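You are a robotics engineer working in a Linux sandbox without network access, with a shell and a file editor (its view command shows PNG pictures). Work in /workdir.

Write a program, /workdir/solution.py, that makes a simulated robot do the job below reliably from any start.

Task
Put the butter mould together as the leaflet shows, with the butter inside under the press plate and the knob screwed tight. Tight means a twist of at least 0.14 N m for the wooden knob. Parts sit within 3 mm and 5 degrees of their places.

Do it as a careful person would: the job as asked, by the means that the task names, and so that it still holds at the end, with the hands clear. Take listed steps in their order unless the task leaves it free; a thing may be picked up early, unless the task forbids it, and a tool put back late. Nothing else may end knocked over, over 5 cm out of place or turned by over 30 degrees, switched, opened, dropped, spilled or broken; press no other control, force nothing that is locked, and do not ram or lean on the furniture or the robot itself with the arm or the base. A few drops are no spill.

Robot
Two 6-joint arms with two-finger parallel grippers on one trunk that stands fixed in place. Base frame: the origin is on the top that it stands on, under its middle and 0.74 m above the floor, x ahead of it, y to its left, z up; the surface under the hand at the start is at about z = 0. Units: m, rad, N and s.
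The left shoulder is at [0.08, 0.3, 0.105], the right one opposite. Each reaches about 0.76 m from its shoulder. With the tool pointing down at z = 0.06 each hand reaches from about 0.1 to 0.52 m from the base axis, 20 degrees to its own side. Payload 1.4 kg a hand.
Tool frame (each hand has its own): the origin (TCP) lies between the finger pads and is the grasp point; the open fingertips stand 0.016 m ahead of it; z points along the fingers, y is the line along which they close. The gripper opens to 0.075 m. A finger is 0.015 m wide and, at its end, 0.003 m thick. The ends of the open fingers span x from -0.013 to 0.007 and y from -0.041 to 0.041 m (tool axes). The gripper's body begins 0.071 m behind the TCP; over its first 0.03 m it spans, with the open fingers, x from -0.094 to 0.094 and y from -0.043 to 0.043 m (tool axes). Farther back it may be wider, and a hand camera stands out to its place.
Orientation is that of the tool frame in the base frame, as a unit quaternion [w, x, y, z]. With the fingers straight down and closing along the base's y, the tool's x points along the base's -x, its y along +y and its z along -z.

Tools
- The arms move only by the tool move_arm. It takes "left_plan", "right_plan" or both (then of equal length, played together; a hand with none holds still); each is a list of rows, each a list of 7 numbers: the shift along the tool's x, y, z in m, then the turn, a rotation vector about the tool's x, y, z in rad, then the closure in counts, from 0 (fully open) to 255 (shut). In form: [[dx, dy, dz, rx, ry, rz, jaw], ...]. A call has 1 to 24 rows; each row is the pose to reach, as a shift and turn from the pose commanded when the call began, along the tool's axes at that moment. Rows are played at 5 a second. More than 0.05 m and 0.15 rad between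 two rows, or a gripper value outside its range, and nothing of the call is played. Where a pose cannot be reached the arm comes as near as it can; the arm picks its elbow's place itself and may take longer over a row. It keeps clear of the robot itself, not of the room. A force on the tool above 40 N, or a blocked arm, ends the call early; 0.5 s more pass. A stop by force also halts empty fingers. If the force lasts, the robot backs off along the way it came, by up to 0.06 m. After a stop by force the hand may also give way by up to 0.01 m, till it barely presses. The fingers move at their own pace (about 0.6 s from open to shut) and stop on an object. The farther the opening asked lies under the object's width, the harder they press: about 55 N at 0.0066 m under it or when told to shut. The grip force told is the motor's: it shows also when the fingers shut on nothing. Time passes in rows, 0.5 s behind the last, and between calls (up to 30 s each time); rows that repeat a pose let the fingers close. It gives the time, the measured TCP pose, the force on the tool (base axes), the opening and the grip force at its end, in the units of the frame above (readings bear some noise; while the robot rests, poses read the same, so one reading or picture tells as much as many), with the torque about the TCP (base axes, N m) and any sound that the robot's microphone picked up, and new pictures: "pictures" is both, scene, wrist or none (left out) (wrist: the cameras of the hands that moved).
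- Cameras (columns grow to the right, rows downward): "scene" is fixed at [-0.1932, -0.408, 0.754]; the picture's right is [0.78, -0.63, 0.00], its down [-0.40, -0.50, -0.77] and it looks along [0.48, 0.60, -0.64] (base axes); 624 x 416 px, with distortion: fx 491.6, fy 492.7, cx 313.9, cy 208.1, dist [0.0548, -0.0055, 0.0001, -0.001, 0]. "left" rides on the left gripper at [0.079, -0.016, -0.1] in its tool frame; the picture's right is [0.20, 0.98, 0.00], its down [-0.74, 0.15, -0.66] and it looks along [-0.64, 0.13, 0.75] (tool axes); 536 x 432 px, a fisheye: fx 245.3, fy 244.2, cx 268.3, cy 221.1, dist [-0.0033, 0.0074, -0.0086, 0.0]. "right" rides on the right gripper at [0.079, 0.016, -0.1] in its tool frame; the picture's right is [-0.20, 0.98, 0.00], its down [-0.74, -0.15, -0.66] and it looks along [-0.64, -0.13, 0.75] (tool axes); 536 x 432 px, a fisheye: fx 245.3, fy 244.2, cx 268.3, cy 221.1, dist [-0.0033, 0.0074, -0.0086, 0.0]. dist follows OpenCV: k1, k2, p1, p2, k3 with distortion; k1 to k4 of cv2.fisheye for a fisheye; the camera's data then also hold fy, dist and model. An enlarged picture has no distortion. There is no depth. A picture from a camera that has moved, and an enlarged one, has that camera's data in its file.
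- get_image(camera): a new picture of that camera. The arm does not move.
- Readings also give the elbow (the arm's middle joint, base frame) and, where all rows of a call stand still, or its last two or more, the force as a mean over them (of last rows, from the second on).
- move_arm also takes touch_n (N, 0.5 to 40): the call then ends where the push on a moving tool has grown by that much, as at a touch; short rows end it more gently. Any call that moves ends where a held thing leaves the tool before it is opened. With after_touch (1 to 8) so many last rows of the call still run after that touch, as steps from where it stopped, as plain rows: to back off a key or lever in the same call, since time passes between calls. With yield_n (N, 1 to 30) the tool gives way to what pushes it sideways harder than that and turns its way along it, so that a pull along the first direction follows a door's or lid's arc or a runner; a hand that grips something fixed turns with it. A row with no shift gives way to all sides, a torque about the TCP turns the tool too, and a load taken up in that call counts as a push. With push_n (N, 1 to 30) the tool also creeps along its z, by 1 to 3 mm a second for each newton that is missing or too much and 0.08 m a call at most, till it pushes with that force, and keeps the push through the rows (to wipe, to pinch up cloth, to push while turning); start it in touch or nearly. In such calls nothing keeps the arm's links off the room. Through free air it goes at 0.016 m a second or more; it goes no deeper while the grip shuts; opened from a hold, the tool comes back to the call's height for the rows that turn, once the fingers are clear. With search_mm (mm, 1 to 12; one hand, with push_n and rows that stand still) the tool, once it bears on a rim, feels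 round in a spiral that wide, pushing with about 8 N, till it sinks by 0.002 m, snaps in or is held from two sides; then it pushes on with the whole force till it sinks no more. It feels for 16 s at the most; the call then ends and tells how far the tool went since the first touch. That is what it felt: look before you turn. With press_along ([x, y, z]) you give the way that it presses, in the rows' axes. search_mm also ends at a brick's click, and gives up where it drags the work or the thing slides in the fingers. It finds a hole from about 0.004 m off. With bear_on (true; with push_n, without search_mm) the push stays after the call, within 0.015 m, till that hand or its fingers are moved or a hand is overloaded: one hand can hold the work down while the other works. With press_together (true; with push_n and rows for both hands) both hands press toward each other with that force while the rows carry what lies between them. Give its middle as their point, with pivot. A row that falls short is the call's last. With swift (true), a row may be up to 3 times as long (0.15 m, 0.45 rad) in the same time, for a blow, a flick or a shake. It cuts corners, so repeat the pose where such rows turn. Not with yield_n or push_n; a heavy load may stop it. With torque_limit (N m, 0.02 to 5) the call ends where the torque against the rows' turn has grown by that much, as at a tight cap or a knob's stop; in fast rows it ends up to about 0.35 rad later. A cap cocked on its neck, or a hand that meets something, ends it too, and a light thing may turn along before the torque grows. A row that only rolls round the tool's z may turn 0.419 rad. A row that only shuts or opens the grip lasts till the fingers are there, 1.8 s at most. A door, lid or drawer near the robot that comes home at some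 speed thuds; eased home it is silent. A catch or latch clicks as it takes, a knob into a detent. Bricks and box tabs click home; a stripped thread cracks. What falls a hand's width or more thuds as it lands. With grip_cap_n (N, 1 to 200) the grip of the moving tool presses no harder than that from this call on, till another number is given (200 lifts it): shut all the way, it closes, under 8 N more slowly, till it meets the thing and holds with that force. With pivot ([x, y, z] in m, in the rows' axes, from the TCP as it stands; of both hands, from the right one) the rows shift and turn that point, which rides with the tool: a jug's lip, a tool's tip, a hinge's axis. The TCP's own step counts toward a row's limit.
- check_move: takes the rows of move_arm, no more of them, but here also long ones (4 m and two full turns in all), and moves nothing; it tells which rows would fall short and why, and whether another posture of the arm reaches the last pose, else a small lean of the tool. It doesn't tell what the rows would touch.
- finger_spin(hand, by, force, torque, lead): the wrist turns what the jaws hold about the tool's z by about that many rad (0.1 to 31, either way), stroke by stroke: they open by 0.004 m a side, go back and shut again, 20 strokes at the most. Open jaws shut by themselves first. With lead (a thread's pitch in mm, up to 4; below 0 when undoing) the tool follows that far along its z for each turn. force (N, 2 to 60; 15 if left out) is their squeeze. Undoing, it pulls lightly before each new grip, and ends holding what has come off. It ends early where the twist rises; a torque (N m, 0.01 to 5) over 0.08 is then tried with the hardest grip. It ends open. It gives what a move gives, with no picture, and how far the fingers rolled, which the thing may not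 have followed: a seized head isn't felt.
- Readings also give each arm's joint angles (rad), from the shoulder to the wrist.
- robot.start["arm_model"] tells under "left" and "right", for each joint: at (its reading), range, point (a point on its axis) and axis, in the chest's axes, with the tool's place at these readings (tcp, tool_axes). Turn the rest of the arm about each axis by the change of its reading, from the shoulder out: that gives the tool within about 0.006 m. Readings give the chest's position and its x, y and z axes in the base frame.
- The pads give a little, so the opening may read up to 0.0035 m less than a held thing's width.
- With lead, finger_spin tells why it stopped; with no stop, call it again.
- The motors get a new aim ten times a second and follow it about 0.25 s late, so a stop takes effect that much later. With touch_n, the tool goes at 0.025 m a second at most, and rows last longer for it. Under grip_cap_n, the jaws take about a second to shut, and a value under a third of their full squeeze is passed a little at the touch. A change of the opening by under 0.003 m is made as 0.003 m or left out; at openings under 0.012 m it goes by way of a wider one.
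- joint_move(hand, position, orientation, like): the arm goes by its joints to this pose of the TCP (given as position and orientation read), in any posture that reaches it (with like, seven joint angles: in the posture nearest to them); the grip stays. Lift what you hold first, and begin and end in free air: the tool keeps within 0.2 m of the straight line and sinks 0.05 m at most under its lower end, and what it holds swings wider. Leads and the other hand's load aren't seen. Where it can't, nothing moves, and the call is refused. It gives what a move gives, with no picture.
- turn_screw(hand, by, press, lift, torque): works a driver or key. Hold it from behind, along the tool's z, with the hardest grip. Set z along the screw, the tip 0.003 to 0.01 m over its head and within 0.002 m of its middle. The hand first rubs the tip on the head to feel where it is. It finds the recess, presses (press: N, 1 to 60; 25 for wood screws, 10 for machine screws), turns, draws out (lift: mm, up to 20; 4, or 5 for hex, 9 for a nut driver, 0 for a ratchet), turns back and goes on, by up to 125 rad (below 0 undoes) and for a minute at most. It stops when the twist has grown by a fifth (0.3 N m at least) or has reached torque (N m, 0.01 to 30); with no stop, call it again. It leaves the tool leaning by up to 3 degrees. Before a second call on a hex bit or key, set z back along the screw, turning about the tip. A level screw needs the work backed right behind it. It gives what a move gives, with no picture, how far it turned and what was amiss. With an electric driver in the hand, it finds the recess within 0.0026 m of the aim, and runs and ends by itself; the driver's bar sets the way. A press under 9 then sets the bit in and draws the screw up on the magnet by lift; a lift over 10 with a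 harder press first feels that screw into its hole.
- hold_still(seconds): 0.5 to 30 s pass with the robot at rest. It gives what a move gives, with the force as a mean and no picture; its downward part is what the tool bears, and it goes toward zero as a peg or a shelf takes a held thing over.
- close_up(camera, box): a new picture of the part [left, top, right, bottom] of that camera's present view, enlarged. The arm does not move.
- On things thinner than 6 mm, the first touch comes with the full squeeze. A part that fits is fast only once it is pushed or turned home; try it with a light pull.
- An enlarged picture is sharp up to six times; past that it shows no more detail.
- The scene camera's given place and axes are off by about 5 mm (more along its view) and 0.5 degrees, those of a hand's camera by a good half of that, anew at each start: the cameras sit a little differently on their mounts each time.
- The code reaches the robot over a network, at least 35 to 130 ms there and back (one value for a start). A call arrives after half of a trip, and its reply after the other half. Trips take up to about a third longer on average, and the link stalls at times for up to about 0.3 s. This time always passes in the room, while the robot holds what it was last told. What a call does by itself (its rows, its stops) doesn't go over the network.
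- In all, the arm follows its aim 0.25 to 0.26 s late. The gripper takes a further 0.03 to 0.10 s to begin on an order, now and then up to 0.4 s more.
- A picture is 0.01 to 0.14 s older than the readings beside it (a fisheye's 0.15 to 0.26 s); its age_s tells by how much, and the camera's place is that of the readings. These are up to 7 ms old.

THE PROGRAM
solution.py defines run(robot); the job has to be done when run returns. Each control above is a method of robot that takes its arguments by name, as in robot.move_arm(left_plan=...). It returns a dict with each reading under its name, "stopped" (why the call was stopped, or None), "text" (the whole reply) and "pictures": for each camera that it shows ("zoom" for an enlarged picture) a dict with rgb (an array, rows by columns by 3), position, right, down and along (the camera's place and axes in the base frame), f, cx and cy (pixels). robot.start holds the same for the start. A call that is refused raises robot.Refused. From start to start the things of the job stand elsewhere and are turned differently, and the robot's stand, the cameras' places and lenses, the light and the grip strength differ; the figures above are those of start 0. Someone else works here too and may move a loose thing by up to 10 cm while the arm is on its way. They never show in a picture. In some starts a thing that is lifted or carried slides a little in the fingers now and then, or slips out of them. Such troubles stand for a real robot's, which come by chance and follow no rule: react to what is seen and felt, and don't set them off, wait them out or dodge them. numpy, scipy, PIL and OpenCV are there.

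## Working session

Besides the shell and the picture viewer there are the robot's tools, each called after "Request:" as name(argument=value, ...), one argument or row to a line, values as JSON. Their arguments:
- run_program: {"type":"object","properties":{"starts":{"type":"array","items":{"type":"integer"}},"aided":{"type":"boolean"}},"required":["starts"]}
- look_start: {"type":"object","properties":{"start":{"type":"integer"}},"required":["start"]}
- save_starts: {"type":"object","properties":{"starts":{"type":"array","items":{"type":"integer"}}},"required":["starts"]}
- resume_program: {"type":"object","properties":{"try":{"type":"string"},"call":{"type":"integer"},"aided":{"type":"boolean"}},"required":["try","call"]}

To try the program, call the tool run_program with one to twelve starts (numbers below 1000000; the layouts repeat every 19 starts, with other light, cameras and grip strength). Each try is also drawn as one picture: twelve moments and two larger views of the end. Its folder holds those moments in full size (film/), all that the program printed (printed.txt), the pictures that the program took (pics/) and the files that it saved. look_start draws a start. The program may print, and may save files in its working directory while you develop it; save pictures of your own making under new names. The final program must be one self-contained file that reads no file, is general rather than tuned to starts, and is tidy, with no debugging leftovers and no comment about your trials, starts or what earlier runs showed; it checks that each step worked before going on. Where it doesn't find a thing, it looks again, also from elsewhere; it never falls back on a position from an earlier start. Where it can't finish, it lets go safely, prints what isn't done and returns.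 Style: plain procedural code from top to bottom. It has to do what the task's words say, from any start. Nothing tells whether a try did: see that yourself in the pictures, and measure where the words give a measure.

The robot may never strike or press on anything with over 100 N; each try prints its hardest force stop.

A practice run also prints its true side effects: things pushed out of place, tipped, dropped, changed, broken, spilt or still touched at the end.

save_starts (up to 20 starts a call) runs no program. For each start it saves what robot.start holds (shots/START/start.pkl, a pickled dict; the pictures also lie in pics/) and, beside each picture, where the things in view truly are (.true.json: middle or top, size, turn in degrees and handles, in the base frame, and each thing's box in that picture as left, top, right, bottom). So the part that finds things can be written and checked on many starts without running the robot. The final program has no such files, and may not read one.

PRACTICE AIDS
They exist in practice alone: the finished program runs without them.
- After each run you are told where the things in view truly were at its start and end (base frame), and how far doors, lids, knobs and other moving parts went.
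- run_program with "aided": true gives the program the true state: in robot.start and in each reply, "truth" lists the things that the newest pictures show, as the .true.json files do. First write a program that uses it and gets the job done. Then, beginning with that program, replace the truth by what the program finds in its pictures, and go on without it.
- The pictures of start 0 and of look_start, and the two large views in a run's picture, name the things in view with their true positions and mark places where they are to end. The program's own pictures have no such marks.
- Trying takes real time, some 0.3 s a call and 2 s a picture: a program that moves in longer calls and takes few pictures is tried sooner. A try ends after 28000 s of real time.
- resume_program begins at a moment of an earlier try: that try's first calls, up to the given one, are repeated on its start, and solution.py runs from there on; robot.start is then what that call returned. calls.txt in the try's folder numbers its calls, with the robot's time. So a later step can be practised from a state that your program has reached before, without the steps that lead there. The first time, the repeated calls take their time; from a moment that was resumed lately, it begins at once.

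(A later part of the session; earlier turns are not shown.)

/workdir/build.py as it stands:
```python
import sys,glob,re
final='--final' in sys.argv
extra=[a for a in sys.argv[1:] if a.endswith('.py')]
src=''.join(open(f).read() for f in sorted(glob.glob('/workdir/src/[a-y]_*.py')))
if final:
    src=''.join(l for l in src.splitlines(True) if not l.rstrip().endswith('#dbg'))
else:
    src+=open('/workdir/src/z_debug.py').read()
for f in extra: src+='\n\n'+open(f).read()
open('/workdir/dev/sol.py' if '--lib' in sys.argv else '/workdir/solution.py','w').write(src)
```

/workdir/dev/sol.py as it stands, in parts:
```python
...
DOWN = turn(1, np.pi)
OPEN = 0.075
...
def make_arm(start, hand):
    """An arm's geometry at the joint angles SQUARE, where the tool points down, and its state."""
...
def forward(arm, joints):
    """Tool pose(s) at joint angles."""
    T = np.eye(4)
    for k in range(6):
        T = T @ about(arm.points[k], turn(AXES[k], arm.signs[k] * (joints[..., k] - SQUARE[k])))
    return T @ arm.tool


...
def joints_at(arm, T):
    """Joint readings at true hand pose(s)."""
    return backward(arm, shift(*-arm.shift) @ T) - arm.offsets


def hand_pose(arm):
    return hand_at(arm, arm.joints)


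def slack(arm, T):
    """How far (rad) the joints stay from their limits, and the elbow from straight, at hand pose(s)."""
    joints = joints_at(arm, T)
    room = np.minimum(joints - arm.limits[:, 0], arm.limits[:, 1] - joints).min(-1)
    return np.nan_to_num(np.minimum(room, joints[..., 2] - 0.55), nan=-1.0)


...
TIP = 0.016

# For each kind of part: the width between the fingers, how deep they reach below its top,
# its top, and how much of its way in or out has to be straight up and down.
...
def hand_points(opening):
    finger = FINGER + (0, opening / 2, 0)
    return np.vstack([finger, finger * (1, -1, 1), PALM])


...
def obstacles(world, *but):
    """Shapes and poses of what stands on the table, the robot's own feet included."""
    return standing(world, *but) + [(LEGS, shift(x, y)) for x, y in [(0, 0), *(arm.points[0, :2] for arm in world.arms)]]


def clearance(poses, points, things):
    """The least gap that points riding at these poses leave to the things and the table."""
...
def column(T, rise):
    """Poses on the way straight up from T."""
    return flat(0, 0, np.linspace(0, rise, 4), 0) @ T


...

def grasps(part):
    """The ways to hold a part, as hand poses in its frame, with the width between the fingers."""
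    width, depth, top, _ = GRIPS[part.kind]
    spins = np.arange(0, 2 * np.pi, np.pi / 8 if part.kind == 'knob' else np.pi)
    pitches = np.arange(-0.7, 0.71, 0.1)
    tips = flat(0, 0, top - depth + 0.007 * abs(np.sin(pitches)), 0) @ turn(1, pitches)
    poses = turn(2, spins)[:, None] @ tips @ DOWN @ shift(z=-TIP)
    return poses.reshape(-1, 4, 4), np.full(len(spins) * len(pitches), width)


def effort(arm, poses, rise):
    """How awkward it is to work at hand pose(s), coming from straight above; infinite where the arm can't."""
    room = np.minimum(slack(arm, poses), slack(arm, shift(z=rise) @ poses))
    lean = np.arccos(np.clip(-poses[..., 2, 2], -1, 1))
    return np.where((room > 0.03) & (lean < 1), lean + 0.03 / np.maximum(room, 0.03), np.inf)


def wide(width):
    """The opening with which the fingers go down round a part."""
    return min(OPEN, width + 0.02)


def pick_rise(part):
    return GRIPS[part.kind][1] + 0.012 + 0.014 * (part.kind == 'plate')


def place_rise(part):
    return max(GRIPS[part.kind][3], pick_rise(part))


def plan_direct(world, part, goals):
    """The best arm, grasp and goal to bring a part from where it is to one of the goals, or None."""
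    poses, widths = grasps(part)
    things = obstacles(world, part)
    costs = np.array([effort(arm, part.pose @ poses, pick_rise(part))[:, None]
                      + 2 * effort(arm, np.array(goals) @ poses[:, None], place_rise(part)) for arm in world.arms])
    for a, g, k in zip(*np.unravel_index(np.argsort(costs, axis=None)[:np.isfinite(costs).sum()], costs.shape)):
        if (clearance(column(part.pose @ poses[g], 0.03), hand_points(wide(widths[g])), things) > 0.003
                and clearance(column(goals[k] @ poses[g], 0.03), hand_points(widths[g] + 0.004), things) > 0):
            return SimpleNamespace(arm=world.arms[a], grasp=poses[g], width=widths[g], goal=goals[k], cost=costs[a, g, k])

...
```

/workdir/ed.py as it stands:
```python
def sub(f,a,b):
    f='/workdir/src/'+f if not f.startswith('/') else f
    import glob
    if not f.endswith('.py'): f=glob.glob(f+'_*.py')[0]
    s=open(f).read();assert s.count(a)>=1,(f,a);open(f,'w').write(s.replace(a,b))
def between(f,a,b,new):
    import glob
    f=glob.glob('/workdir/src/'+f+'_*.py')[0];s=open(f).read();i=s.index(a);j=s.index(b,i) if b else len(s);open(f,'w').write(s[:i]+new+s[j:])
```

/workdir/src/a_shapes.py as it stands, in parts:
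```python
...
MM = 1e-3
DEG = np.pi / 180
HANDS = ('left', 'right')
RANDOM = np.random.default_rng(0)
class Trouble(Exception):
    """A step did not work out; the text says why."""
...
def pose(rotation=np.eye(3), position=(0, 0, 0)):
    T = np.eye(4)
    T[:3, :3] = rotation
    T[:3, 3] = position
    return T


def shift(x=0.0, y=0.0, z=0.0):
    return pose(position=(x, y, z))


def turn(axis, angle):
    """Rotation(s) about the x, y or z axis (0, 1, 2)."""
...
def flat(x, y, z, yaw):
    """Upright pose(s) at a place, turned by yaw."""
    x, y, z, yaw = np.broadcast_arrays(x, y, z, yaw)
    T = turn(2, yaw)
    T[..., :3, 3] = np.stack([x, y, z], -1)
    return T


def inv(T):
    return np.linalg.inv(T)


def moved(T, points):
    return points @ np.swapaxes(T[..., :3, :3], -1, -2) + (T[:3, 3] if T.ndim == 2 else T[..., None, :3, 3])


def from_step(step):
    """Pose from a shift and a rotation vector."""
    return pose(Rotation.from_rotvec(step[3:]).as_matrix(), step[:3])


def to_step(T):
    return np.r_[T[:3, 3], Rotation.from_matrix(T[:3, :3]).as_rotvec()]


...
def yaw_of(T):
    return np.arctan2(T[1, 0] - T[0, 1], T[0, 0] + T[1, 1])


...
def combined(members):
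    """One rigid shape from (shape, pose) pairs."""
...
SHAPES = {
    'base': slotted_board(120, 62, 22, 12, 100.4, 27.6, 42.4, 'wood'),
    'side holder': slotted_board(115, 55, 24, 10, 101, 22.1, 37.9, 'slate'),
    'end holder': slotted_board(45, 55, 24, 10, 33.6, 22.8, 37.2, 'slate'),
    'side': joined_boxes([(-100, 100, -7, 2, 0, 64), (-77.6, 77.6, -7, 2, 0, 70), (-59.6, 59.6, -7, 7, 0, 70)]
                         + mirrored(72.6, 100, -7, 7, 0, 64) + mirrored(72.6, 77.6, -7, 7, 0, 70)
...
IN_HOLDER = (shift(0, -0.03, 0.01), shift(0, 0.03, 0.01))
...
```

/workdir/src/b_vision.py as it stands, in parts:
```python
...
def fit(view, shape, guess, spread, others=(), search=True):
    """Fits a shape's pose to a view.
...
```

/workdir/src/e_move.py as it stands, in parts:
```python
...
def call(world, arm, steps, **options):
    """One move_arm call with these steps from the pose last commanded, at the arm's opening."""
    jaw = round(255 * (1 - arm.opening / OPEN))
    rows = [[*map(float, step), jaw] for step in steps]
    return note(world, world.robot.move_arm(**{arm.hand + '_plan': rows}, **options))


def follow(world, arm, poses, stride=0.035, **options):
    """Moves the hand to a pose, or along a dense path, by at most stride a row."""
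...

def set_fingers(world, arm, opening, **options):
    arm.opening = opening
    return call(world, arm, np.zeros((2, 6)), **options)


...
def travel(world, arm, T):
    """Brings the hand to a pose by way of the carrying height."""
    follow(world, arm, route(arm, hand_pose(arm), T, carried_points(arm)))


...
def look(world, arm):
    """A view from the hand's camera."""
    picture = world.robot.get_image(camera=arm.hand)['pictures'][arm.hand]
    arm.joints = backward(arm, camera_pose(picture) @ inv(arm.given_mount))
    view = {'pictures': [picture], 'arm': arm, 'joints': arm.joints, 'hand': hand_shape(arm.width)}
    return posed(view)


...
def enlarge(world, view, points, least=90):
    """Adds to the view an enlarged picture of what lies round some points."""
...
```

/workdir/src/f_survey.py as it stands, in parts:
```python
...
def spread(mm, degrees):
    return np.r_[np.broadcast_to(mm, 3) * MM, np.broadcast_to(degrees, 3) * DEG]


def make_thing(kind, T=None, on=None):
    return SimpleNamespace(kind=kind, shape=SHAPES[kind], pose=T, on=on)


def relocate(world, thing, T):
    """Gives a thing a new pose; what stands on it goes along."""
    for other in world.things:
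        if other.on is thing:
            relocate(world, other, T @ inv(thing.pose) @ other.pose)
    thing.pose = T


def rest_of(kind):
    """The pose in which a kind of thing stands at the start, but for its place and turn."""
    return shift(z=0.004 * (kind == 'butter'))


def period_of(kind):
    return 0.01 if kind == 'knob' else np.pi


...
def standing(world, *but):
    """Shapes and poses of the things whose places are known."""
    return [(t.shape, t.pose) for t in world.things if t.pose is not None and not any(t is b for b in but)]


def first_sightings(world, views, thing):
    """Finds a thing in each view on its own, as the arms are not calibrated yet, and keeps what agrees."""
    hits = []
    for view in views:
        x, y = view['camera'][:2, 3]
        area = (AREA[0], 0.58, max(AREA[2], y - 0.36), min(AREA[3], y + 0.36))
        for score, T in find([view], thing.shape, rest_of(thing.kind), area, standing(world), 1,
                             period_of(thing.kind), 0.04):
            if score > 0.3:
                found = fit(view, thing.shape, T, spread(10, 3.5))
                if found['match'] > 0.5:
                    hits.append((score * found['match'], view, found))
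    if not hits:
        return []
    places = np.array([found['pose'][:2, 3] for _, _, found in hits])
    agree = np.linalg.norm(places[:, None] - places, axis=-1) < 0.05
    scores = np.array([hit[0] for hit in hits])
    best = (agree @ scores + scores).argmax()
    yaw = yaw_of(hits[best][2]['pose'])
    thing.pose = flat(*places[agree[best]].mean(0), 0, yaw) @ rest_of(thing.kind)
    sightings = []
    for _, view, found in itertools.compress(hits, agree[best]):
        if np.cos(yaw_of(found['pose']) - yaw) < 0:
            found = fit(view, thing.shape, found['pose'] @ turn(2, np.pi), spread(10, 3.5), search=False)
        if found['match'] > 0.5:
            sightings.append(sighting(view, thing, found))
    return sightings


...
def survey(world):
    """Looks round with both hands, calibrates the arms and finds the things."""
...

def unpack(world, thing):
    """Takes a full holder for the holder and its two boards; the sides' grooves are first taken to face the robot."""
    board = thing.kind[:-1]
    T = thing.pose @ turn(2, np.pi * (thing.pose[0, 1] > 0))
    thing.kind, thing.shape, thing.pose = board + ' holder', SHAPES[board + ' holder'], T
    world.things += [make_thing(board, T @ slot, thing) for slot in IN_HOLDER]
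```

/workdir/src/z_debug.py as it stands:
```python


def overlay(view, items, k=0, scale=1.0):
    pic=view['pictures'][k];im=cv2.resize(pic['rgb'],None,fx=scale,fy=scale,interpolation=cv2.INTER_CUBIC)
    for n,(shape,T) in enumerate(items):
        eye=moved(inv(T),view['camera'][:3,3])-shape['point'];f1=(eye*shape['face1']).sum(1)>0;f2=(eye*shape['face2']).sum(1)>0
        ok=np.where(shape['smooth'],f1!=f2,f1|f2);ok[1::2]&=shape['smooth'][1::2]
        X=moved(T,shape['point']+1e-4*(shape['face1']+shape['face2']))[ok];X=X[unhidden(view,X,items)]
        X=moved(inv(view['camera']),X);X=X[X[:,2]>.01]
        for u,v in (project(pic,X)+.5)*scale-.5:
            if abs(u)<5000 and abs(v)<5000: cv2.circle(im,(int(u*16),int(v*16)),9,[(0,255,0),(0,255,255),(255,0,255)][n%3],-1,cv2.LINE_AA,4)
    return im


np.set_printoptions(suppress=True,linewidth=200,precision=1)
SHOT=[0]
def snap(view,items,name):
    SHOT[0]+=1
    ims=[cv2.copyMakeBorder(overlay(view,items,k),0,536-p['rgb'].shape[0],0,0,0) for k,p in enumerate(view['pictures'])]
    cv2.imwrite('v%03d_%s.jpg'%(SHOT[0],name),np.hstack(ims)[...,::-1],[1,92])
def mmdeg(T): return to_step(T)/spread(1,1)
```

View /workdir/pics/a.png

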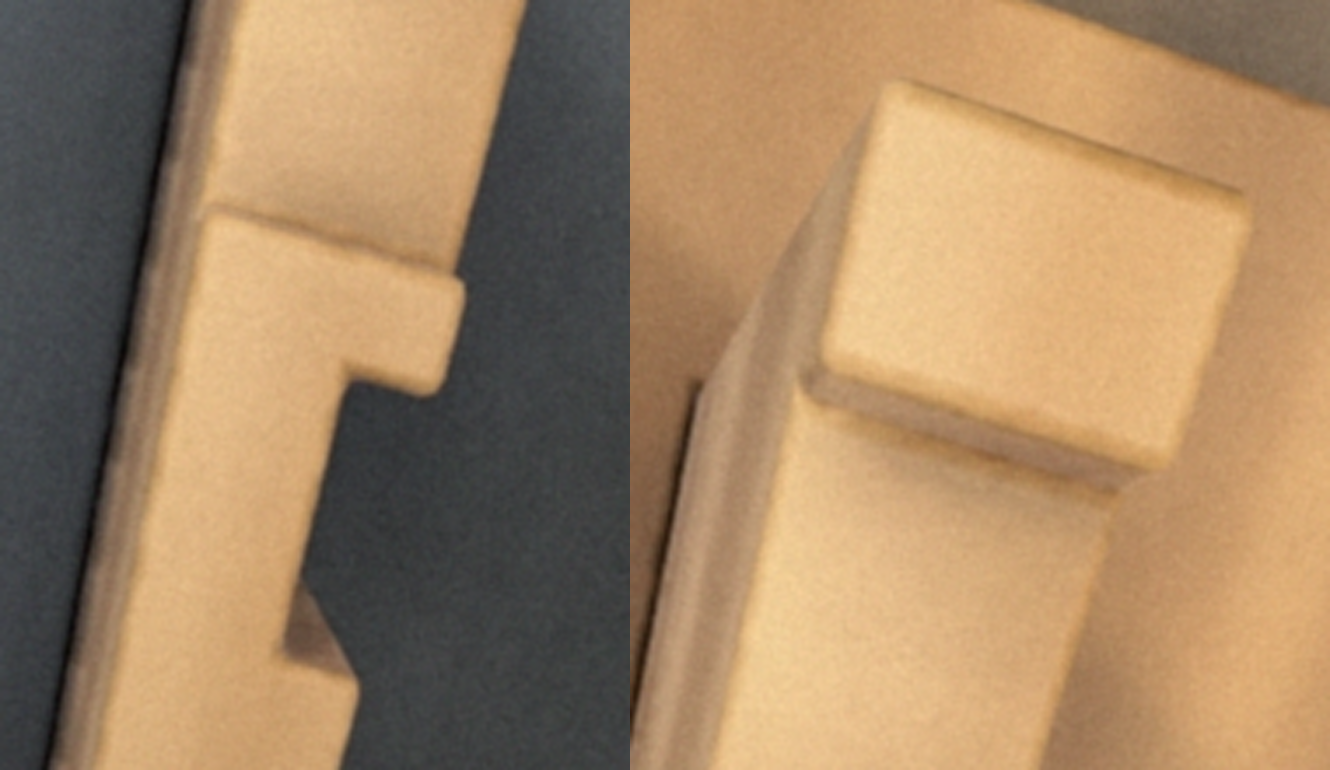

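```bash
cd /workdir
python3 - <<'E'
from ed import *
between('d','# For each kind of part: the width','LEGS =','''# Where the parts belong, in the base's frame and in the leaflet's order.
PLACES = {
    'side': [flat(0, -0.035, 0.012, 0), flat(0, 0.035, 0.012, np.pi)],
    'end': [flat(x, 0, 0.022, np.pi / 2) for x in (-0.066, 0.066)],
    'clamp': [flat(x, 0, 0.051, np.pi / 2) for x in (-0.0854, 0.0854)],
    'butter': [shift(z=0.022)],
    'plate': [shift(z=0.072)],
    'knob': [shift(z=0.09)],
}

# The width between the fingers, how deep they reach below the part's top, and its top.
GRIPS = {
    'side': (0.014, 0.028, 0.070),
    'end': (0.012, 0.025, 0.060),
    'clamp': (0.014, 0.011, 0.040),
    'butter': (0.050, 0.012, 0.050),
    'plate': (0.054, 0.012, 0.018),
    'knob': (0.032, 0.024, 0.038),
}

# A tight part goes in tilted, with the lower edge that the camera sees first.  It feels for
# the gap with a small sway, slides up to the gap's end and is then laid level.  Each line:
# the rows to get there, that edge's offset along the part and its height over its place (mm),
# the tilt (degrees) and the sway (mm).
ENTRIES = {
    'side': ((0, -3, 15, 4, 0), (12, -3, 3, 4, 2.5), (4, 3, 3, 4, 1), (8, 2, 0, 0, 1), (4, 0, -4, 0, 1)),
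    'end': ((0, -2, 65, 7, 0), (12, -2, 55, 7, 2.5), (4, 2.5, 55, 7, 1), (6, 2, 51, 0, 1), (12, 0, 6, 0, 0),
            (4, 0, -4, 0, 0)),
    'clamp': ((0, 2, 36, 4, 0), (4, 2, 26, 4, 0), (3, -2.5, 26, 4, 0), (4, -1.5, 22, 0, 0), (4, 0, 9, 0, 0),
              (12, 0, -3, 0, 2.5)),
    'butter': ((0, 0, 68, 0, 0), (6, 0, 52, 0, 1), (8, 0, 24, 0, 0)),
    'plate': ((0, -2, 15, 4, 0), (9, -2, 5, 4, 2), (3, 2.5, 5, 4, 0), (6, 1.5, 4, 0, 1), (3, 0, 2, 0, 0)),
    'knob': ((0, 0, 19, 0, 0), (12, 0, 4, 0, 2)),
}
''')
between('d','def grasps(part)',None,'''def grasps(part):
    """The ways to hold a part, as hand poses in its frame, with the width between the fingers."""
    width, depth, top = GRIPS[part.kind]
    spins = np.arange(0, 2 * np.pi, np.pi / 8 if part.kind == 'knob' else np.pi)
    pitches = np.arange(-0.7, 0.71, 0.1)
    tips = flat(0, 0, top - depth + 0.007 * abs(np.sin(pitches)), 0) @ turn(1, pitches)
    poses = turn(2, spins)[:, None] @ tips @ DOWN @ shift(z=-TIP)
    return poses.reshape(-1, 4, 4), np.full(len(spins) * len(pitches), width)


def entry(part, grasp):
    """The part's poses, row by row, on its way into its place (which is the origin)."""
    keys = np.array(ENTRIES[part.kind], float)
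    rows = np.arange(keys[:, 0].sum() + 1)
    along, height, tilt = (np.interp(rows, np.cumsum(keys[:, 0]), values) for values in keys.T[1:4])
    sway = np.repeat(keys[:, 4], np.maximum(keys[:, 0], 1).astype(int)) * np.sin(rows * np.pi / 3)
    near = np.sign(grasp[0, 0] + 1e-9)
    edge = near * part.shape['corners'][:, 0].max()
    return flat(edge + near * along * MM, sway * MM, height * MM, 0) @ turn(1, near * tilt * DEG) @ shift(-edge)


def wide(width):
    """The opening with which the fingers go down round a part."""
    return min(OPEN, width + 0.02)


def hover(part):
    """How far the hand has to rise for its fingers to be well clear of a part."""
    return GRIPS[part.kind][1] + 0.012 + 0.014 * (part.kind == 'plate')


def effort(world, *poses):
    """How awkward it is for each arm to pass through these hand poses; infinite where it can't."""
    room = np.array([np.min([slack(arm, T) for T in poses], 0) for arm in world.arms])
    lean = np.arccos(np.clip(-poses[0][..., 2, 2], -1, 1))
    return np.where((room > 0.03) & (lean < 1), lean + 0.03 / np.maximum(room, 0.03), np.inf)


def free_spots(world, part):
    """Upright poses for a part on the bare table, and how cramped each one is."""
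    hull = ConvexHull(world.extent).equations
    x, y, yaw = RANDOM.uniform((0.14, -0.45, 0), (0.5, 0.55, 2 * np.pi), (4000, 3)).T
    spots = flat(x, y, 0, yaw)[(np.c_[x, y] @ hull[:, :2].T + hull[:, 2]).max(1) < 0]
    taken = np.ones((400, 800), np.uint8)
    for shape, T in obstacles(world, part):
        cv2.fillConvexPoly(taken, cv2.convexHull((moved(T, shape['corners'])[:, 1::-1] * 500 + (400, 0)).astype(np.int32)), 0)
    gaps = cv2.distanceTransform(taken, cv2.DIST_L2, 3) / 500
    cells = (moved(spots, part.shape['point'][::8])[..., :2] * 500 + (0, 400)).astype(int)
    gap = gaps[cells[..., 0], cells[..., 1]].min(1)
    return spots[gap > 0.015], 0.02 / gap[gap > 0.015]


def plan_move(world, part, places):
    """The best arm and grasp to bring a part to one of its places, or else to a spot from where that can be done."""
    poses, widths = grasps(part)
    rise = shift(z=hover(part))
    to_pick = effort(world, part.pose @ poses, rise @ part.pose @ poses)[..., None]
    goals = world.mould.pose @ np.array(places)
    first, last = np.array([entry(part, grasp)[[0, -1]] @ grasp for grasp in poses]).swapaxes(0, 1)[:, :, None]
    to_place = 2 * effort(world, goals @ last, shift(z=0.005) @ goals @ first, rise @ goals @ last)
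    if part.kind == 'knob':
        to_place[:, poses[:, 2, 2] > -0.999] = np.inf
    costs = to_pick + to_place
    things = obstacles(world, part)
    for relay in (False, True):
        if relay:
            goals, cramped = free_spots(world, part)
            last = poses[:, None]
            to_spot = effort(world, goals @ last, rise @ goals @ last)
            costs = to_pick + to_spot + (to_spot + to_place.min(2, keepdims=True)).min((0, 1)) + cramped
        while np.isfinite(costs).any():
            a, g, k = np.unravel_index(costs.argmin(), costs.shape)
            opening = wide(widths[g]) if relay else widths[g] + 0.004
            if clearance(column(part.pose @ poses[g], 0.03), hand_points(wide(widths[g])), things) < 0.003:
                costs[:, g] = np.inf
            elif clearance(column(shift(z=0.004) @ goals[k] @ last[g, 0], 0.03), hand_points(opening), things) < 0:
                costs[:, g, k] = np.inf
            else:
                return SimpleNamespace(arm=world.arms[a], grasp=poses[g], width=widths[g],
                                       spot=goals[k] if relay else None, place=None if relay else places[k])
    raise Trouble(f'neither hand can bring the {part.kind} to its place')
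''')
sub('e','''def set_fingers(''','''def feel(world, arm, poses, **options):
    """Plays hand poses as rows, in touch with the work; gives the last reply."""
    aims = forward(arm, joints_at(arm, poses))
    if np.isnan(aims).any():
        raise Trouble('the way is out of reach')
    origin = forward(arm, arm.joints)
    for chunk in np.array_split(aims, len(aims) // 24 + 1):
        reply = call(world, arm, [to_step(T) for T in inv(origin) @ chunk], **options)
        origin = chunk[-1]
        if reply['stopped']:
            break
    return reply


def set_fingers(''')
between('f','def make_thing(','def relocate','''def make_thing(kind, T=None, on=None):
    """A thing on the table; rest is the pose in which it lies, but for its place and turn."""
    return SimpleNamespace(kind=kind, shape=SHAPES[kind], pose=T, on=on,
                           rest=shift(z=0.01 if on else 0.004 * (kind == 'butter')))


''')
between('f','def rest_of(','def period_of','')
sub('f','rest_of(thing.kind)','thing.rest')
between('f','def unpack(',None,'''def unpack(world, thing):
    """Takes a full holder for the holder and its two boards; the sides' grooves are first taken to face the robot."""
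    board = thing.kind[:-1]
    T = thing.pose @ turn(2, np.pi * (thing.pose[0, 1] > 0))
    thing.kind, thing.shape, thing.pose = board + ' holder', SHAPES[board + ' holder'], T
    world.things += [make_thing(board, T @ slot, thing) for slot in IN_HOLDER]
''')
E
cat > src/g_task.py <<'E'


# ---------------------------------------------------------------- keeping track of things

def levelled(thing, T):
    """The pose T set flat on what the thing rests on."""
    T = T @ inv(thing.rest)
    return flat(*T[:2, 3], 0, yaw_of(T)) @ thing.rest


def with_load(world, thing):
    """The shape of a thing together with what stands on it."""
    load = [(t.shape, inv(thing.pose) @ t.pose) for t in world.things if t.on is thing]
    return combined([(thing.shape, np.eye(4))] + load) if load else thing.shape


def spread_of(thing, level, height, tilt, yaw):
    """How far a resting thing's pose may be off (mm, degrees), along its own axes."""
    upright = abs(thing.rest[2, :3]) > 0.7
    return spread(np.where(upright, height, level), np.where(upright, yaw, tilt))


def refit(world, view, thing):
    """Checks that a thing is about where it was, and corrects its pose."""
    others = standing(world, thing, *(t for t in world.things if t.on is thing))
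    found = fit(view, with_load(world, thing), levelled(thing, thing.pose), spread_of(thing, 3, 1.2, 0.4, 1.5), others)
    print('  refit', thing.kind, '%.2f' % found['match'], found['count'], mmdeg(inv(thing.pose) @ found['pose']))  #dbg
    snap(view, [(thing.shape, found['pose'])], 'refit_' + thing.kind[:5])  #dbg
    if found['match'] > 0.35:
        relocate(world, thing, found['pose'])
    return found['match'] > 0.35


def close_view(world, arm, thing):
    view = look(world, arm)
    enlarge(world, view, moved(thing.pose, thing.shape['point']), 130)
    return view


# ---------------------------------------------------------------- picking up

def pick(world, part, places):
    """Takes and lifts a part; gives the plan that it is held for."""
    for _ in range(5):
        plan = plan_move(world, part, places)
        arm = plan.arm
        print('pick', part.kind, arm.hand, 'pitch %.1f' % np.arccos(-plan.grasp[2, 2]), 'relay' if plan.place is None else '')  #dbg
        for other in world.arms:
            if other is not arm:
                rest(world, other)
        arm.opening = wide(plan.width)
        rise = shift(z=hover(part))
        travel(world, arm, rise @ part.pose @ plan.grasp)
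        view = close_view(world, arm, part)
        if part.on and not refit(world, view, part.on) or not refit(world, view, part):
            raise Trouble('lost')
        follow(world, arm, np.array([rise, np.eye(4)]) @ levelled(part, part.pose) @ plan.grasp, 0.008)
        if not refit(world, close_view(world, arm, part), part):
            raise Trouble('lost')
        T = levelled(part, part.pose) @ plan.grasp
        if abs((inv(T) @ hand_pose(arm))[1, 3]) > 0.001:
            follow(world, arm, T)
        grip = to_step(inv(plan.grasp) @ inv(part.pose) @ hand_pose(arm)) * (1, 0, 1, 0, 1, 0)
        set_fingers(world, arm, 0, grip_cap_n=5 if part.kind == 'butter' else 200)
        print('  width', arm.width)  #dbg
        if abs(arm.width - plan.width) < 0.005:
            arm.holds, arm.grip = part, inv(plan.grasp @ from_step(grip))
            part.pose = part.on = None
            follow(world, arm, shift(z=0.02) @ hand_pose(arm), 0.005)
            return plan
        set_fingers(world, arm, wide(plan.width))
        follow(world, arm, rise @ hand_pose(arm), 0.008)
    raise Trouble(f'the {part.kind} could not be picked up')


# ---------------------------------------------------------------- putting down

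def see_load(world, arm, slide=3):
    """Measures how the part sits in the hand; gives the view."""
    part = arm.holds
    view = look(world, arm)
    hand = hand_pose(arm)
    points = moved(hand @ arm.grip, part.shape['point'])
    reach = moved(arm.grip, part.shape['point'])[:, 0]
    enlarge(world, view, points[reach > reach.max() - 0.02], 130)
    enlarge(world, view, points[reach > 0], 220)
    across = abs(arm.grip[1, :3]) > 0.7
    found = fit(view, part.shape, hand @ arm.grip, spread(np.where(across, 0.5, slide), np.where(across, slide, 0.3)), standing(world))
    print('  load %.2f' % found['match'], mmdeg(inv(arm.grip) @ inv(hand) @ found['pose']), end='')  #dbg
    arm.grip = inv(hand) @ found['pose']
    view['screens'].append((part.shape, found['pose']))
    return view


def see_work(world, arm, place):
    """Measures the held part and the mould in one view; gives the part's pose against its place."""
    mould = world.mould
    view = see_load(world, arm)
    found = fit(view, mould.shape, levelled(mould, mould.pose), spread((2.5, 2.5, 1.5), (0.5, 0.5, 1)), standing(world, mould))
    mould.pose = found['pose']
    off = inv(mould.pose @ place) @ hand_pose(arm) @ arm.grip
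    print(' mould %.2f' % found['match'], 'off', mmdeg(off))  #dbg
    snap(dict(view, screens=view['screens'][:1]), [view['screens'][1], (mould.shape, mould.pose)], 'work_' + arm.holds.kind)  #dbg
    return off


def line_up(world, arm, place, way):
    """Brings the held part to the start of its way in, by sight."""
    for _ in range(3):
        off = see_work(world, arm, place)
        corners = arm.holds.shape['corners']
        if abs(moved(off, corners) - moved(way[0], corners)).max() < 0.0025:
            return
        follow(world, arm, world.mould.pose @ place @ way[0] @ inv(arm.grip), 0.005)
    see_work(world, arm, place)


def is_home(part, off):
    """Whether a part, at this pose against its place, has gone in as far as it should while held."""
    low = max(0, ENTRIES[part.kind][-1][2] * MM)
    corners = part.shape['corners']
    return (moved(off, corners) - corners)[:, 2].max() < low + 0.0045


def let_go(world, arm, width):
    part = arm.holds
    part.pose = hand_pose(arm) @ arm.grip
    set_fingers(world, arm, min(OPEN, width + 0.007))
    arm.holds = None
    follow(world, arm, shift(z=hover(part) + 0.004) @ hand_pose(arm), 0.006)


def insert(world, plan):
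    arm, place = plan.arm, plan.place
    part = arm.holds
    way = entry(part, plan.grasp)
    travel(world, arm, shift(z=0.005) @ world.mould.pose @ place @ way[0] @ inv(arm.grip))
    for trial in range(len(TRIALS.get(part.kind, [])) + 4):
        line_up(world, arm, place, way)
        miss = TRIALS[part.kind].pop(0) if TRIALS.get(part.kind) else (0, 0, 0)
        reply = feel(world, arm, world.mould.pose @ place @ flat(miss[0] * MM, miss[1] * MM, 0, miss[2] * DEG) @ way[1:] @ inv(arm.grip))
        off = see_work(world, arm, place)
        print('TRIAL', part.kind, miss, is_home(part, off), mmdeg(off), reply[arm.hand + '_wrist_force'], reply['stopped'])  #dbg
        if is_home(part, off) and not TRIALS.get(part.kind):
            return
        up = shift(z=way[0, 2, 3] + 0.002 - off[2, 3])
        follow(world, arm, up @ hand_pose(arm), 0.005)
    raise Trouble(f'the {part.kind} does not go into its place')


def set_down(world, plan):
    arm = plan.arm
    travel(world, arm, shift(z=0.015) @ plan.spot @ inv(arm.grip))
    see_load(world, arm)
    follow(world, arm, np.array([shift(z=0.006), shift(z=-0.002)]) @ plan.spot @ inv(arm.grip), 0.002)
    part = arm.holds
    let_go(world, arm, plan.width + 0.005)
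    part.rest = np.eye(4)
    part.pose = levelled(part, part.pose)


def join(world, part, place):
    """Makes a part that is in its place a piece of the mould."""
    world.things.remove(part)
    world.mould.shape = combined([(world.mould.shape, np.eye(4)), (part.shape, place)])


def turns_of(kind, place):
    """The poses in which a part fills its place."""
    return [place @ turn(2, angle) for angle in np.arange(0, 2 * np.pi, {'side': 2, 'knob': 0.125}.get(kind, 1) * np.pi)]


def assemble(world):
    for kind, places in PLACES.items():
        places = list(places)
        while places:
            part = next(t for t in world.things if t.kind == kind)
            plan = pick(world, part, [T for place in places for T in turns_of(kind, place)])
            if plan.place is None:
                set_down(world, plan)
                continue
            if kind == 'knob':
                return plan
            insert(world, plan)
            let_go(world, plan.arm, plan.width)
            join(world, part, plan.place)
            places = [T for T in places if np.linalg.norm((T - plan.place)[:3, 3]) > 0.01]


def begin(robot):
    world = SimpleNamespace(robot=robot, arms=[make_arm(robot.start, hand) for hand in HANDS], things=[])
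    survey(world)
    world.mould = world.things[0]
    world.extent = [t.pose[:2, 3] for t in world.things] + [arm.points[0, :2] for arm in world.arms]
    for thing in list(world.things):
        if thing.kind in ('sides', 'ends'):
            unpack(world, thing)
        if thing.kind == 'butter':
            world.things.append(make_thing('dish', shift(z=-0.004) @ thing.pose))
    return world
E
cat > dev/x_trials.py <<'E'
TRIALS={'side':[(0,0,0),(1.5,1.2,0),(-1.5,-1.2,0),(0,0,.6),(1,-1,-.6),(0,0,0)],'end':[(0,0,0),(1.2,1.2,0),(-1.2,-1.2,0),(0,0,1.5),(0,0,0)],'clamp':[(0,0,0),(1.5,1.2,0),(-1.5,-1.2,0),(0,0,0)],'plate':[(1.5,1.5,0),(-1.5,-1.5,0),(0,0,0)]}
def run(robot):
    import pickle,sys,io
    out=sys.stdout;sys.stdout=open('full.txt','w')
    try:
        world=begin(robot)
        plan=assemble(world)
        world.robot=None
        for a in world.arms: a.lens=None
        pickle.dump((world,plan),open('state.pkl','wb'))
    finally:
        sys.stdout.close();sys.stdout=out
E
python3 build.py dev/x_trials.py
```

```text
(no output)
```

Request:
run_program(
  starts=[1],
  aided=true,
)

```text
start 1: the program crashed; ended at 98 s after 46 calls; force stops 0; side effects: none; picture: runs/011_start1/film.png
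truly, at the start (base frame, m): mould base middle [0.296, 0.056, 0.011], turned -70.0 degrees; mould side middle [0.192, 0.408, 0.045], turned 111.0 degrees; mould end middle [0.397, 0.32, 0.04], turned -57.0 degrees; mould clamp middle [0.444, 0.106, 0.02], turned -3.0 degrees; mould side middle [0.248, 0.43, 0.045], turned 111.0 degrees; mould end middle [0.429, 0.27, 0.04], turned -57.0 degrees; mould clamp middle [0.109, -0.09, 0.02], turned -102.0 degrees; butter block middle [0.469, -0.092, 0.029], turned -87.0 degrees; press plate middle [0.289, -0.313, 0.016], turned 14.0 degrees; wooden knob middle [0.471, -0.313, 0.019], turned -165.0 degrees; side holder middle [0.22, 0.419, 0.012], turned -69.0 degrees; butter dish middle [0.469, -0.092, 0.005], turned -87.0 degrees; end holder middle [0.413, 0.295, 0.012], turned -57.0 degrees; leaflet middle [0.651, 0.055, 0.133], turned -94.0 degrees; scrubbing brush middle [0.71, 0.573, 0.042], turned -96.0 degrees
truly, at the end (base frame, m): mould base middle [0.296, 0.056, 0.011], turned -70.0 degrees; mould side middle [0.192, 0.408, 0.045], turned 111.0 degrees; mould side middle [0.343, 0.415, 0.021], turned 91.0 degrees; mould end middle [0.429, 0.27, 0.04], turned -57.0 degrees; mould clamp middle [0.109, -0.09, 0.02], turned -102.0 degrees; butter block middle [0.469, -0.092, 0.029], turned -87.0 degrees; press plate middle [0.289, -0.313, 0.016], turned 14.0 degrees; wooden knob middle [0.471, -0.313, 0.019], turned -165.0 degrees; side holder middle [0.22, 0.419, 0.012], turned -69.0 degrees; end holder middle [0.413, 0.295, 0.012], turned -57.0 degrees
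Traceback (most recent call last):
  File "solution.py", line 1322, in run
    plan=assemble(world)
  File "solution.py", line 1276, in assemble
    insert(world, plan)
    ~~~~~~^^^^^^^^^^^^^
  File "solution.py", line 1229, in insert
    travel(world, arm, shift(z=0.005) @ world.mould.pose @ place @ way[0] @ inv(arm.grip))
    ~~~~~~^^^^^^^^^^^^^^^^^^^^^^^^^^^^^^^^^^^^^^^^^^^^^^^^^^^^^^^^^^^^^^^^^^^^^^^^^^^^^^^^
  File "solution.py", line 874, in travel
    follow(world, arm, route(arm, hand_pose(arm), T, carried_points(arm)))
    ~~~~~~^^^^^^^^^^^^^^^^^^^^^^^^^^^^^^^^^^^^^^^^^^^^^^^^^^^^^^^^^^^^^^^^
  File "solution.py", line 844, in follow
    raise Trouble('the move was stopped: ' + reply['stopped'])
<run_path>.Trouble: the move was stopped: stopped in row 8 (left hand): the held thing left the tool; the commanded pose is now the measured one
```

```bash
cd /workdir; cat runs/011_start1/full.txt; tail -12 runs/011_start1/calls.txt; ls runs/011_start1/film; wc -l solution.py
```

```text
pick side left pitch 0.0 
  refit side holder 0.64 413 [-0.7 -0.7  0.6 -0.  -0.2 -0.3]
  refit side 0.61 277 [ 0.2 -0.1 -0.2 -0.1 -0.2 -0. ]
  refit side 0.63 237 [ 0.7  0.2 -0.5  0.1 -0.   0. ]
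  width 0.0137
35 56.3 s move_arm
36 57.3 s move_arm
37 89.8 s move_arm
38 89.9 s get_image
39 89.9 s close_up
40 92.2 s move_arm
41 92.3 s get_image
42 92.3 s close_up
43 93.5 s move_arm
44 94.8 s move_arm
45 96.4 s move_arm
46 98.4 s move_arm
00_0s.png
01_6s.png
02_12s.png
03_18s.png
04_27s.png
05_36s.png
06_42s.png
07_48s.png
08_56s.png
09_90s.png
10_95s.png
11_98s.png
1327 solution.py
```

View /workdir/runs/011_start1/film.png

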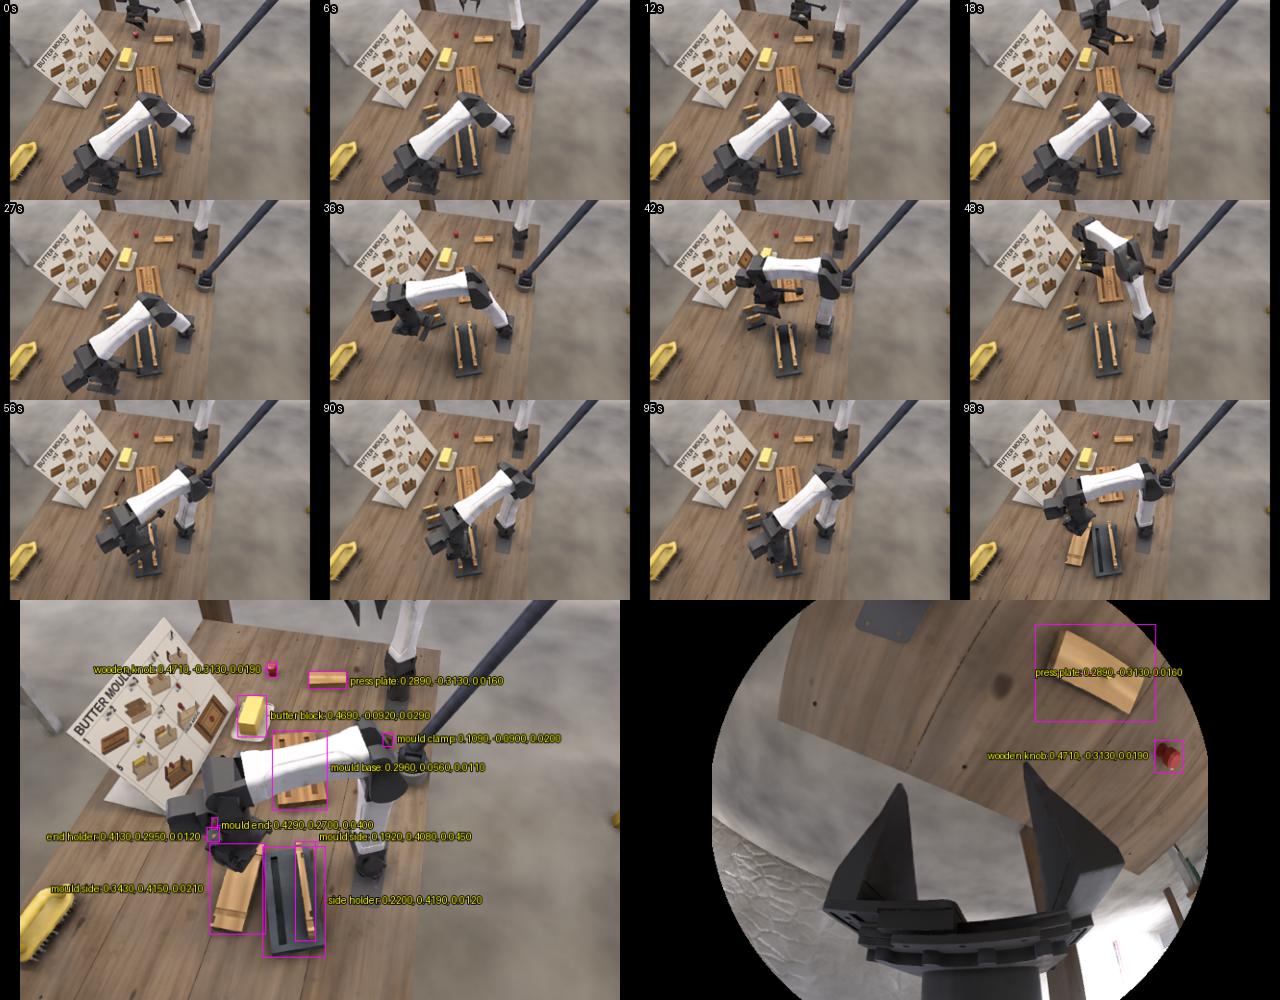

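Request:
run_program(
  starts=[2],
  aided=true,
)

```text
start 2: the program crashed; ended at 382 s after 338 calls; force stops 0; side effects: bm end is still touched; picture: runs/012_start2/film.png
truly, at the start (base frame, m): mould base middle [0.228, 0.051, 0.011], turned -31.0 degrees; mould side middle [0.212, 0.358, 0.045], turned 81.0 degrees; mould end middle [0.47, 0.317, 0.04], turned -92.0 degrees; mould clamp middle [0.202, -0.151, 0.02], turned -173.0 degrees; mould side middle [0.271, 0.348, 0.045], turned 81.0 degrees; mould end middle [0.468, 0.257, 0.04], turned -92.0 degrees; mould clamp middle [0.244, -0.422, 0.02], turned -102.0 degrees; butter block middle [0.393, -0.167, 0.029], turned -95.0 degrees; press plate middle [0.274, -0.301, 0.016], turned -4.0 degrees; wooden knob middle [0.487, -0.272, 0.019], turned 109.0 degrees; end holder middle [0.469, 0.287, 0.012], turned -92.0 degrees; butter dish middle [0.393, -0.167, 0.005], turned -95.0 degrees; side holder middle [0.241, 0.353, 0.012], turned -99.0 degrees; scrubbing brush middle [0.66, 0.523, 0.042], turned -96.0 degrees; leaflet middle [0.616, -0.003, 0.133], turned -93.0 degrees
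truly, at the end (base frame, m): mould base middle [0.228, 0.051, 0.011], turned -31.0 degrees; mould side middle [0.209, 0.017, 0.048], turned -31.0 degrees; mould end middle [0.171, 0.085, 0.052], turned 149.0 degrees; mould clamp middle [0.202, -0.151, 0.02], turned -173.0 degrees; mould side middle [0.248, 0.084, 0.047], turned 149.0 degrees; mould end middle [0.284, 0.014, 0.081], turned 150.0 degrees; mould clamp middle [0.244, -0.422, 0.02], turned -102.0 degrees; butter block middle [0.393, -0.167, 0.029], turned -95.0 degrees; press plate middle [0.274, -0.301, 0.016], turned -4.0 degrees; wooden knob middle [0.487, -0.272, 0.019], turned 109.0 degrees; butter dish middle [0.393, -0.167, 0.005], turned -95.0 degrees; leaflet middle [0.616, -0.003, 0.133], turned -93.0 degrees; end holder middle [0.469, 0.287, 0.012], turned -92.0 degrees; side holder middle [0.241, 0.353, 0.012], turned -99.0 degrees
Traceback (most recent call last):
  File "solution.py", line 1322, in run
    plan=assemble(world)
  File "solution.py", line 1276, in assemble
    insert(world, plan)
    ~~~~~~^^^^^^^^^^^^^
  File "solution.py", line 1240, in insert
    raise Trouble(f'the {part.kind} does not go into its place')
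<run_path>.Trouble: the end does not go into its place
```

```bash
cd /workdir; grep -v "^  load" runs/012_start2/full.txt | sed 's/  */ /g'
```

```text
pick side left pitch 0.0 
 refit side holder 0.60 459 [-0.6 -0.6 -0.1 0.3 0.1 -0.3]
 refit side 0.62 252 [-0. -0.3 -0.2 -0.2 0.2 -0.1]
 refit side 0.56 299 [ 0.1 -0.5 -0.3 0.2 0.1 0. ]
 width 0.0133
TRIAL side (0, 0, 0) False [-0.9 -0.7 4.5 -0. 1.5 0. ] [-2.0, 0.8, 2.3] None
TRIAL side (1.5, 1.2, 0) False [ 1.7 1.9 7.4 -0.4 -0. 0.1] [1.7, -0.8, 5.2] None
TRIAL side (-1.5, -1.2, 0) False [ 0.4 -0.7 4.3 -0. 0.7 0.1] [-3.7, 0.4, 2.1] None
TRIAL side (0, 0, 0.6) False [ 2.1 1.5 7.4 0.4 -0.1 0.6] [0.8, -0.6, 4.0] None
TRIAL side (1, -1, -0.6) False [ 1.3 0.1 5.7 -0.4 0.7 -0.2] [-1.0, -0.1, -1.3] None
TRIAL side (0, 0, 0) True [-0. -0.6 0.3 -0.7 1.2 -0. ] [0.1, -0.3, 0.1] None
pick side left pitch 0.0 
 refit side holder 0.68 583 [ 1.5 1.1 -0.5 -0. -0.6 0.3]
 refit side 0.62 263 [ 0.3 -0. -0.2 -0. -0.3 -0.1]
 refit side 0.58 248 [ 0.1 -0.7 0.2 -0.1 0.2 0. ]
 width 0.0133
TRIAL side (0, 0, 0) True [ 0.3 -0.7 -0.7 -0.3 -1. -0.3] [0.5, 0.1, 1.6] None
pick end left pitch 0.1 
 refit end holder 0.60 454 [-0.8 -0.8 0.6 -0.1 0.2 0.2]
 refit end 0.46 190 [-1.3 -0.2 -1.2 0. 0.3 -0.1]
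 refit end 0.42 195 [-0.4 0.7 0.2 0.1 -0.1 -0.1]
 width 0.0111
TRIAL end (0, 0, 0) False [ 0.7 -0.6 8.6 -0.1 1.7 0.7] [0.2, -0.4, 6.8] None
TRIAL end (1.2, 1.2, 0) True [-0.6 0.5 -0.5 -0.2 0.4 -0.4] [-0.4, 0.6, 0.8] None
TRIAL end (-1.2, -1.2, 0) True [-1.7 0. -1.3 0.4 1. 0.2] [0.2, 1.1, 1.8] None
TRIAL end (0, 0, 1.5) True [-1.8 0.2 -0.3 0.2 1.4 1.4] [-0.7, 0.4, 1.7] None
TRIAL end (0, 0, 0) True [-2.2 -0. -0.5 0.2 1.5 0.3] [-0.1, -1.6, 3.4] None
pick end left pitch 0.1 
 refit end holder 0.60 506 [ 0. -0.2 -0. -0.1 0. 0.2]
 refit end 0.47 188 [-1.6 -0.1 -1.4 0.1 0.7 -0.2]
 refit end 0.43 194 [-0.3 0.6 0.3 -0. -0.3 -0.1]
 width 0.0111
TRIAL end (0, 0, 0) False [-2.2 -1.5 11.5 -1.3 1.7 0.1] [1.6, -1.7, 5.0] None
TRIAL end (0, 0, 0) False [-8.7 -2.9 28.3 -3.3 2. -0.2] [-4.0, -2.0, 10.3] None
TRIAL end (0, 0, 0) False [-5.2 -1.2 30.5 -2.8 0.4 -0. ] [-0.8, 2.3, 15.4] None
TRIAL end (0, 0, 0) False [ 5.5 -0.1 33.8 -2.7 -3.1 1.1] [-0.4, 4.4, 15.0] None
```

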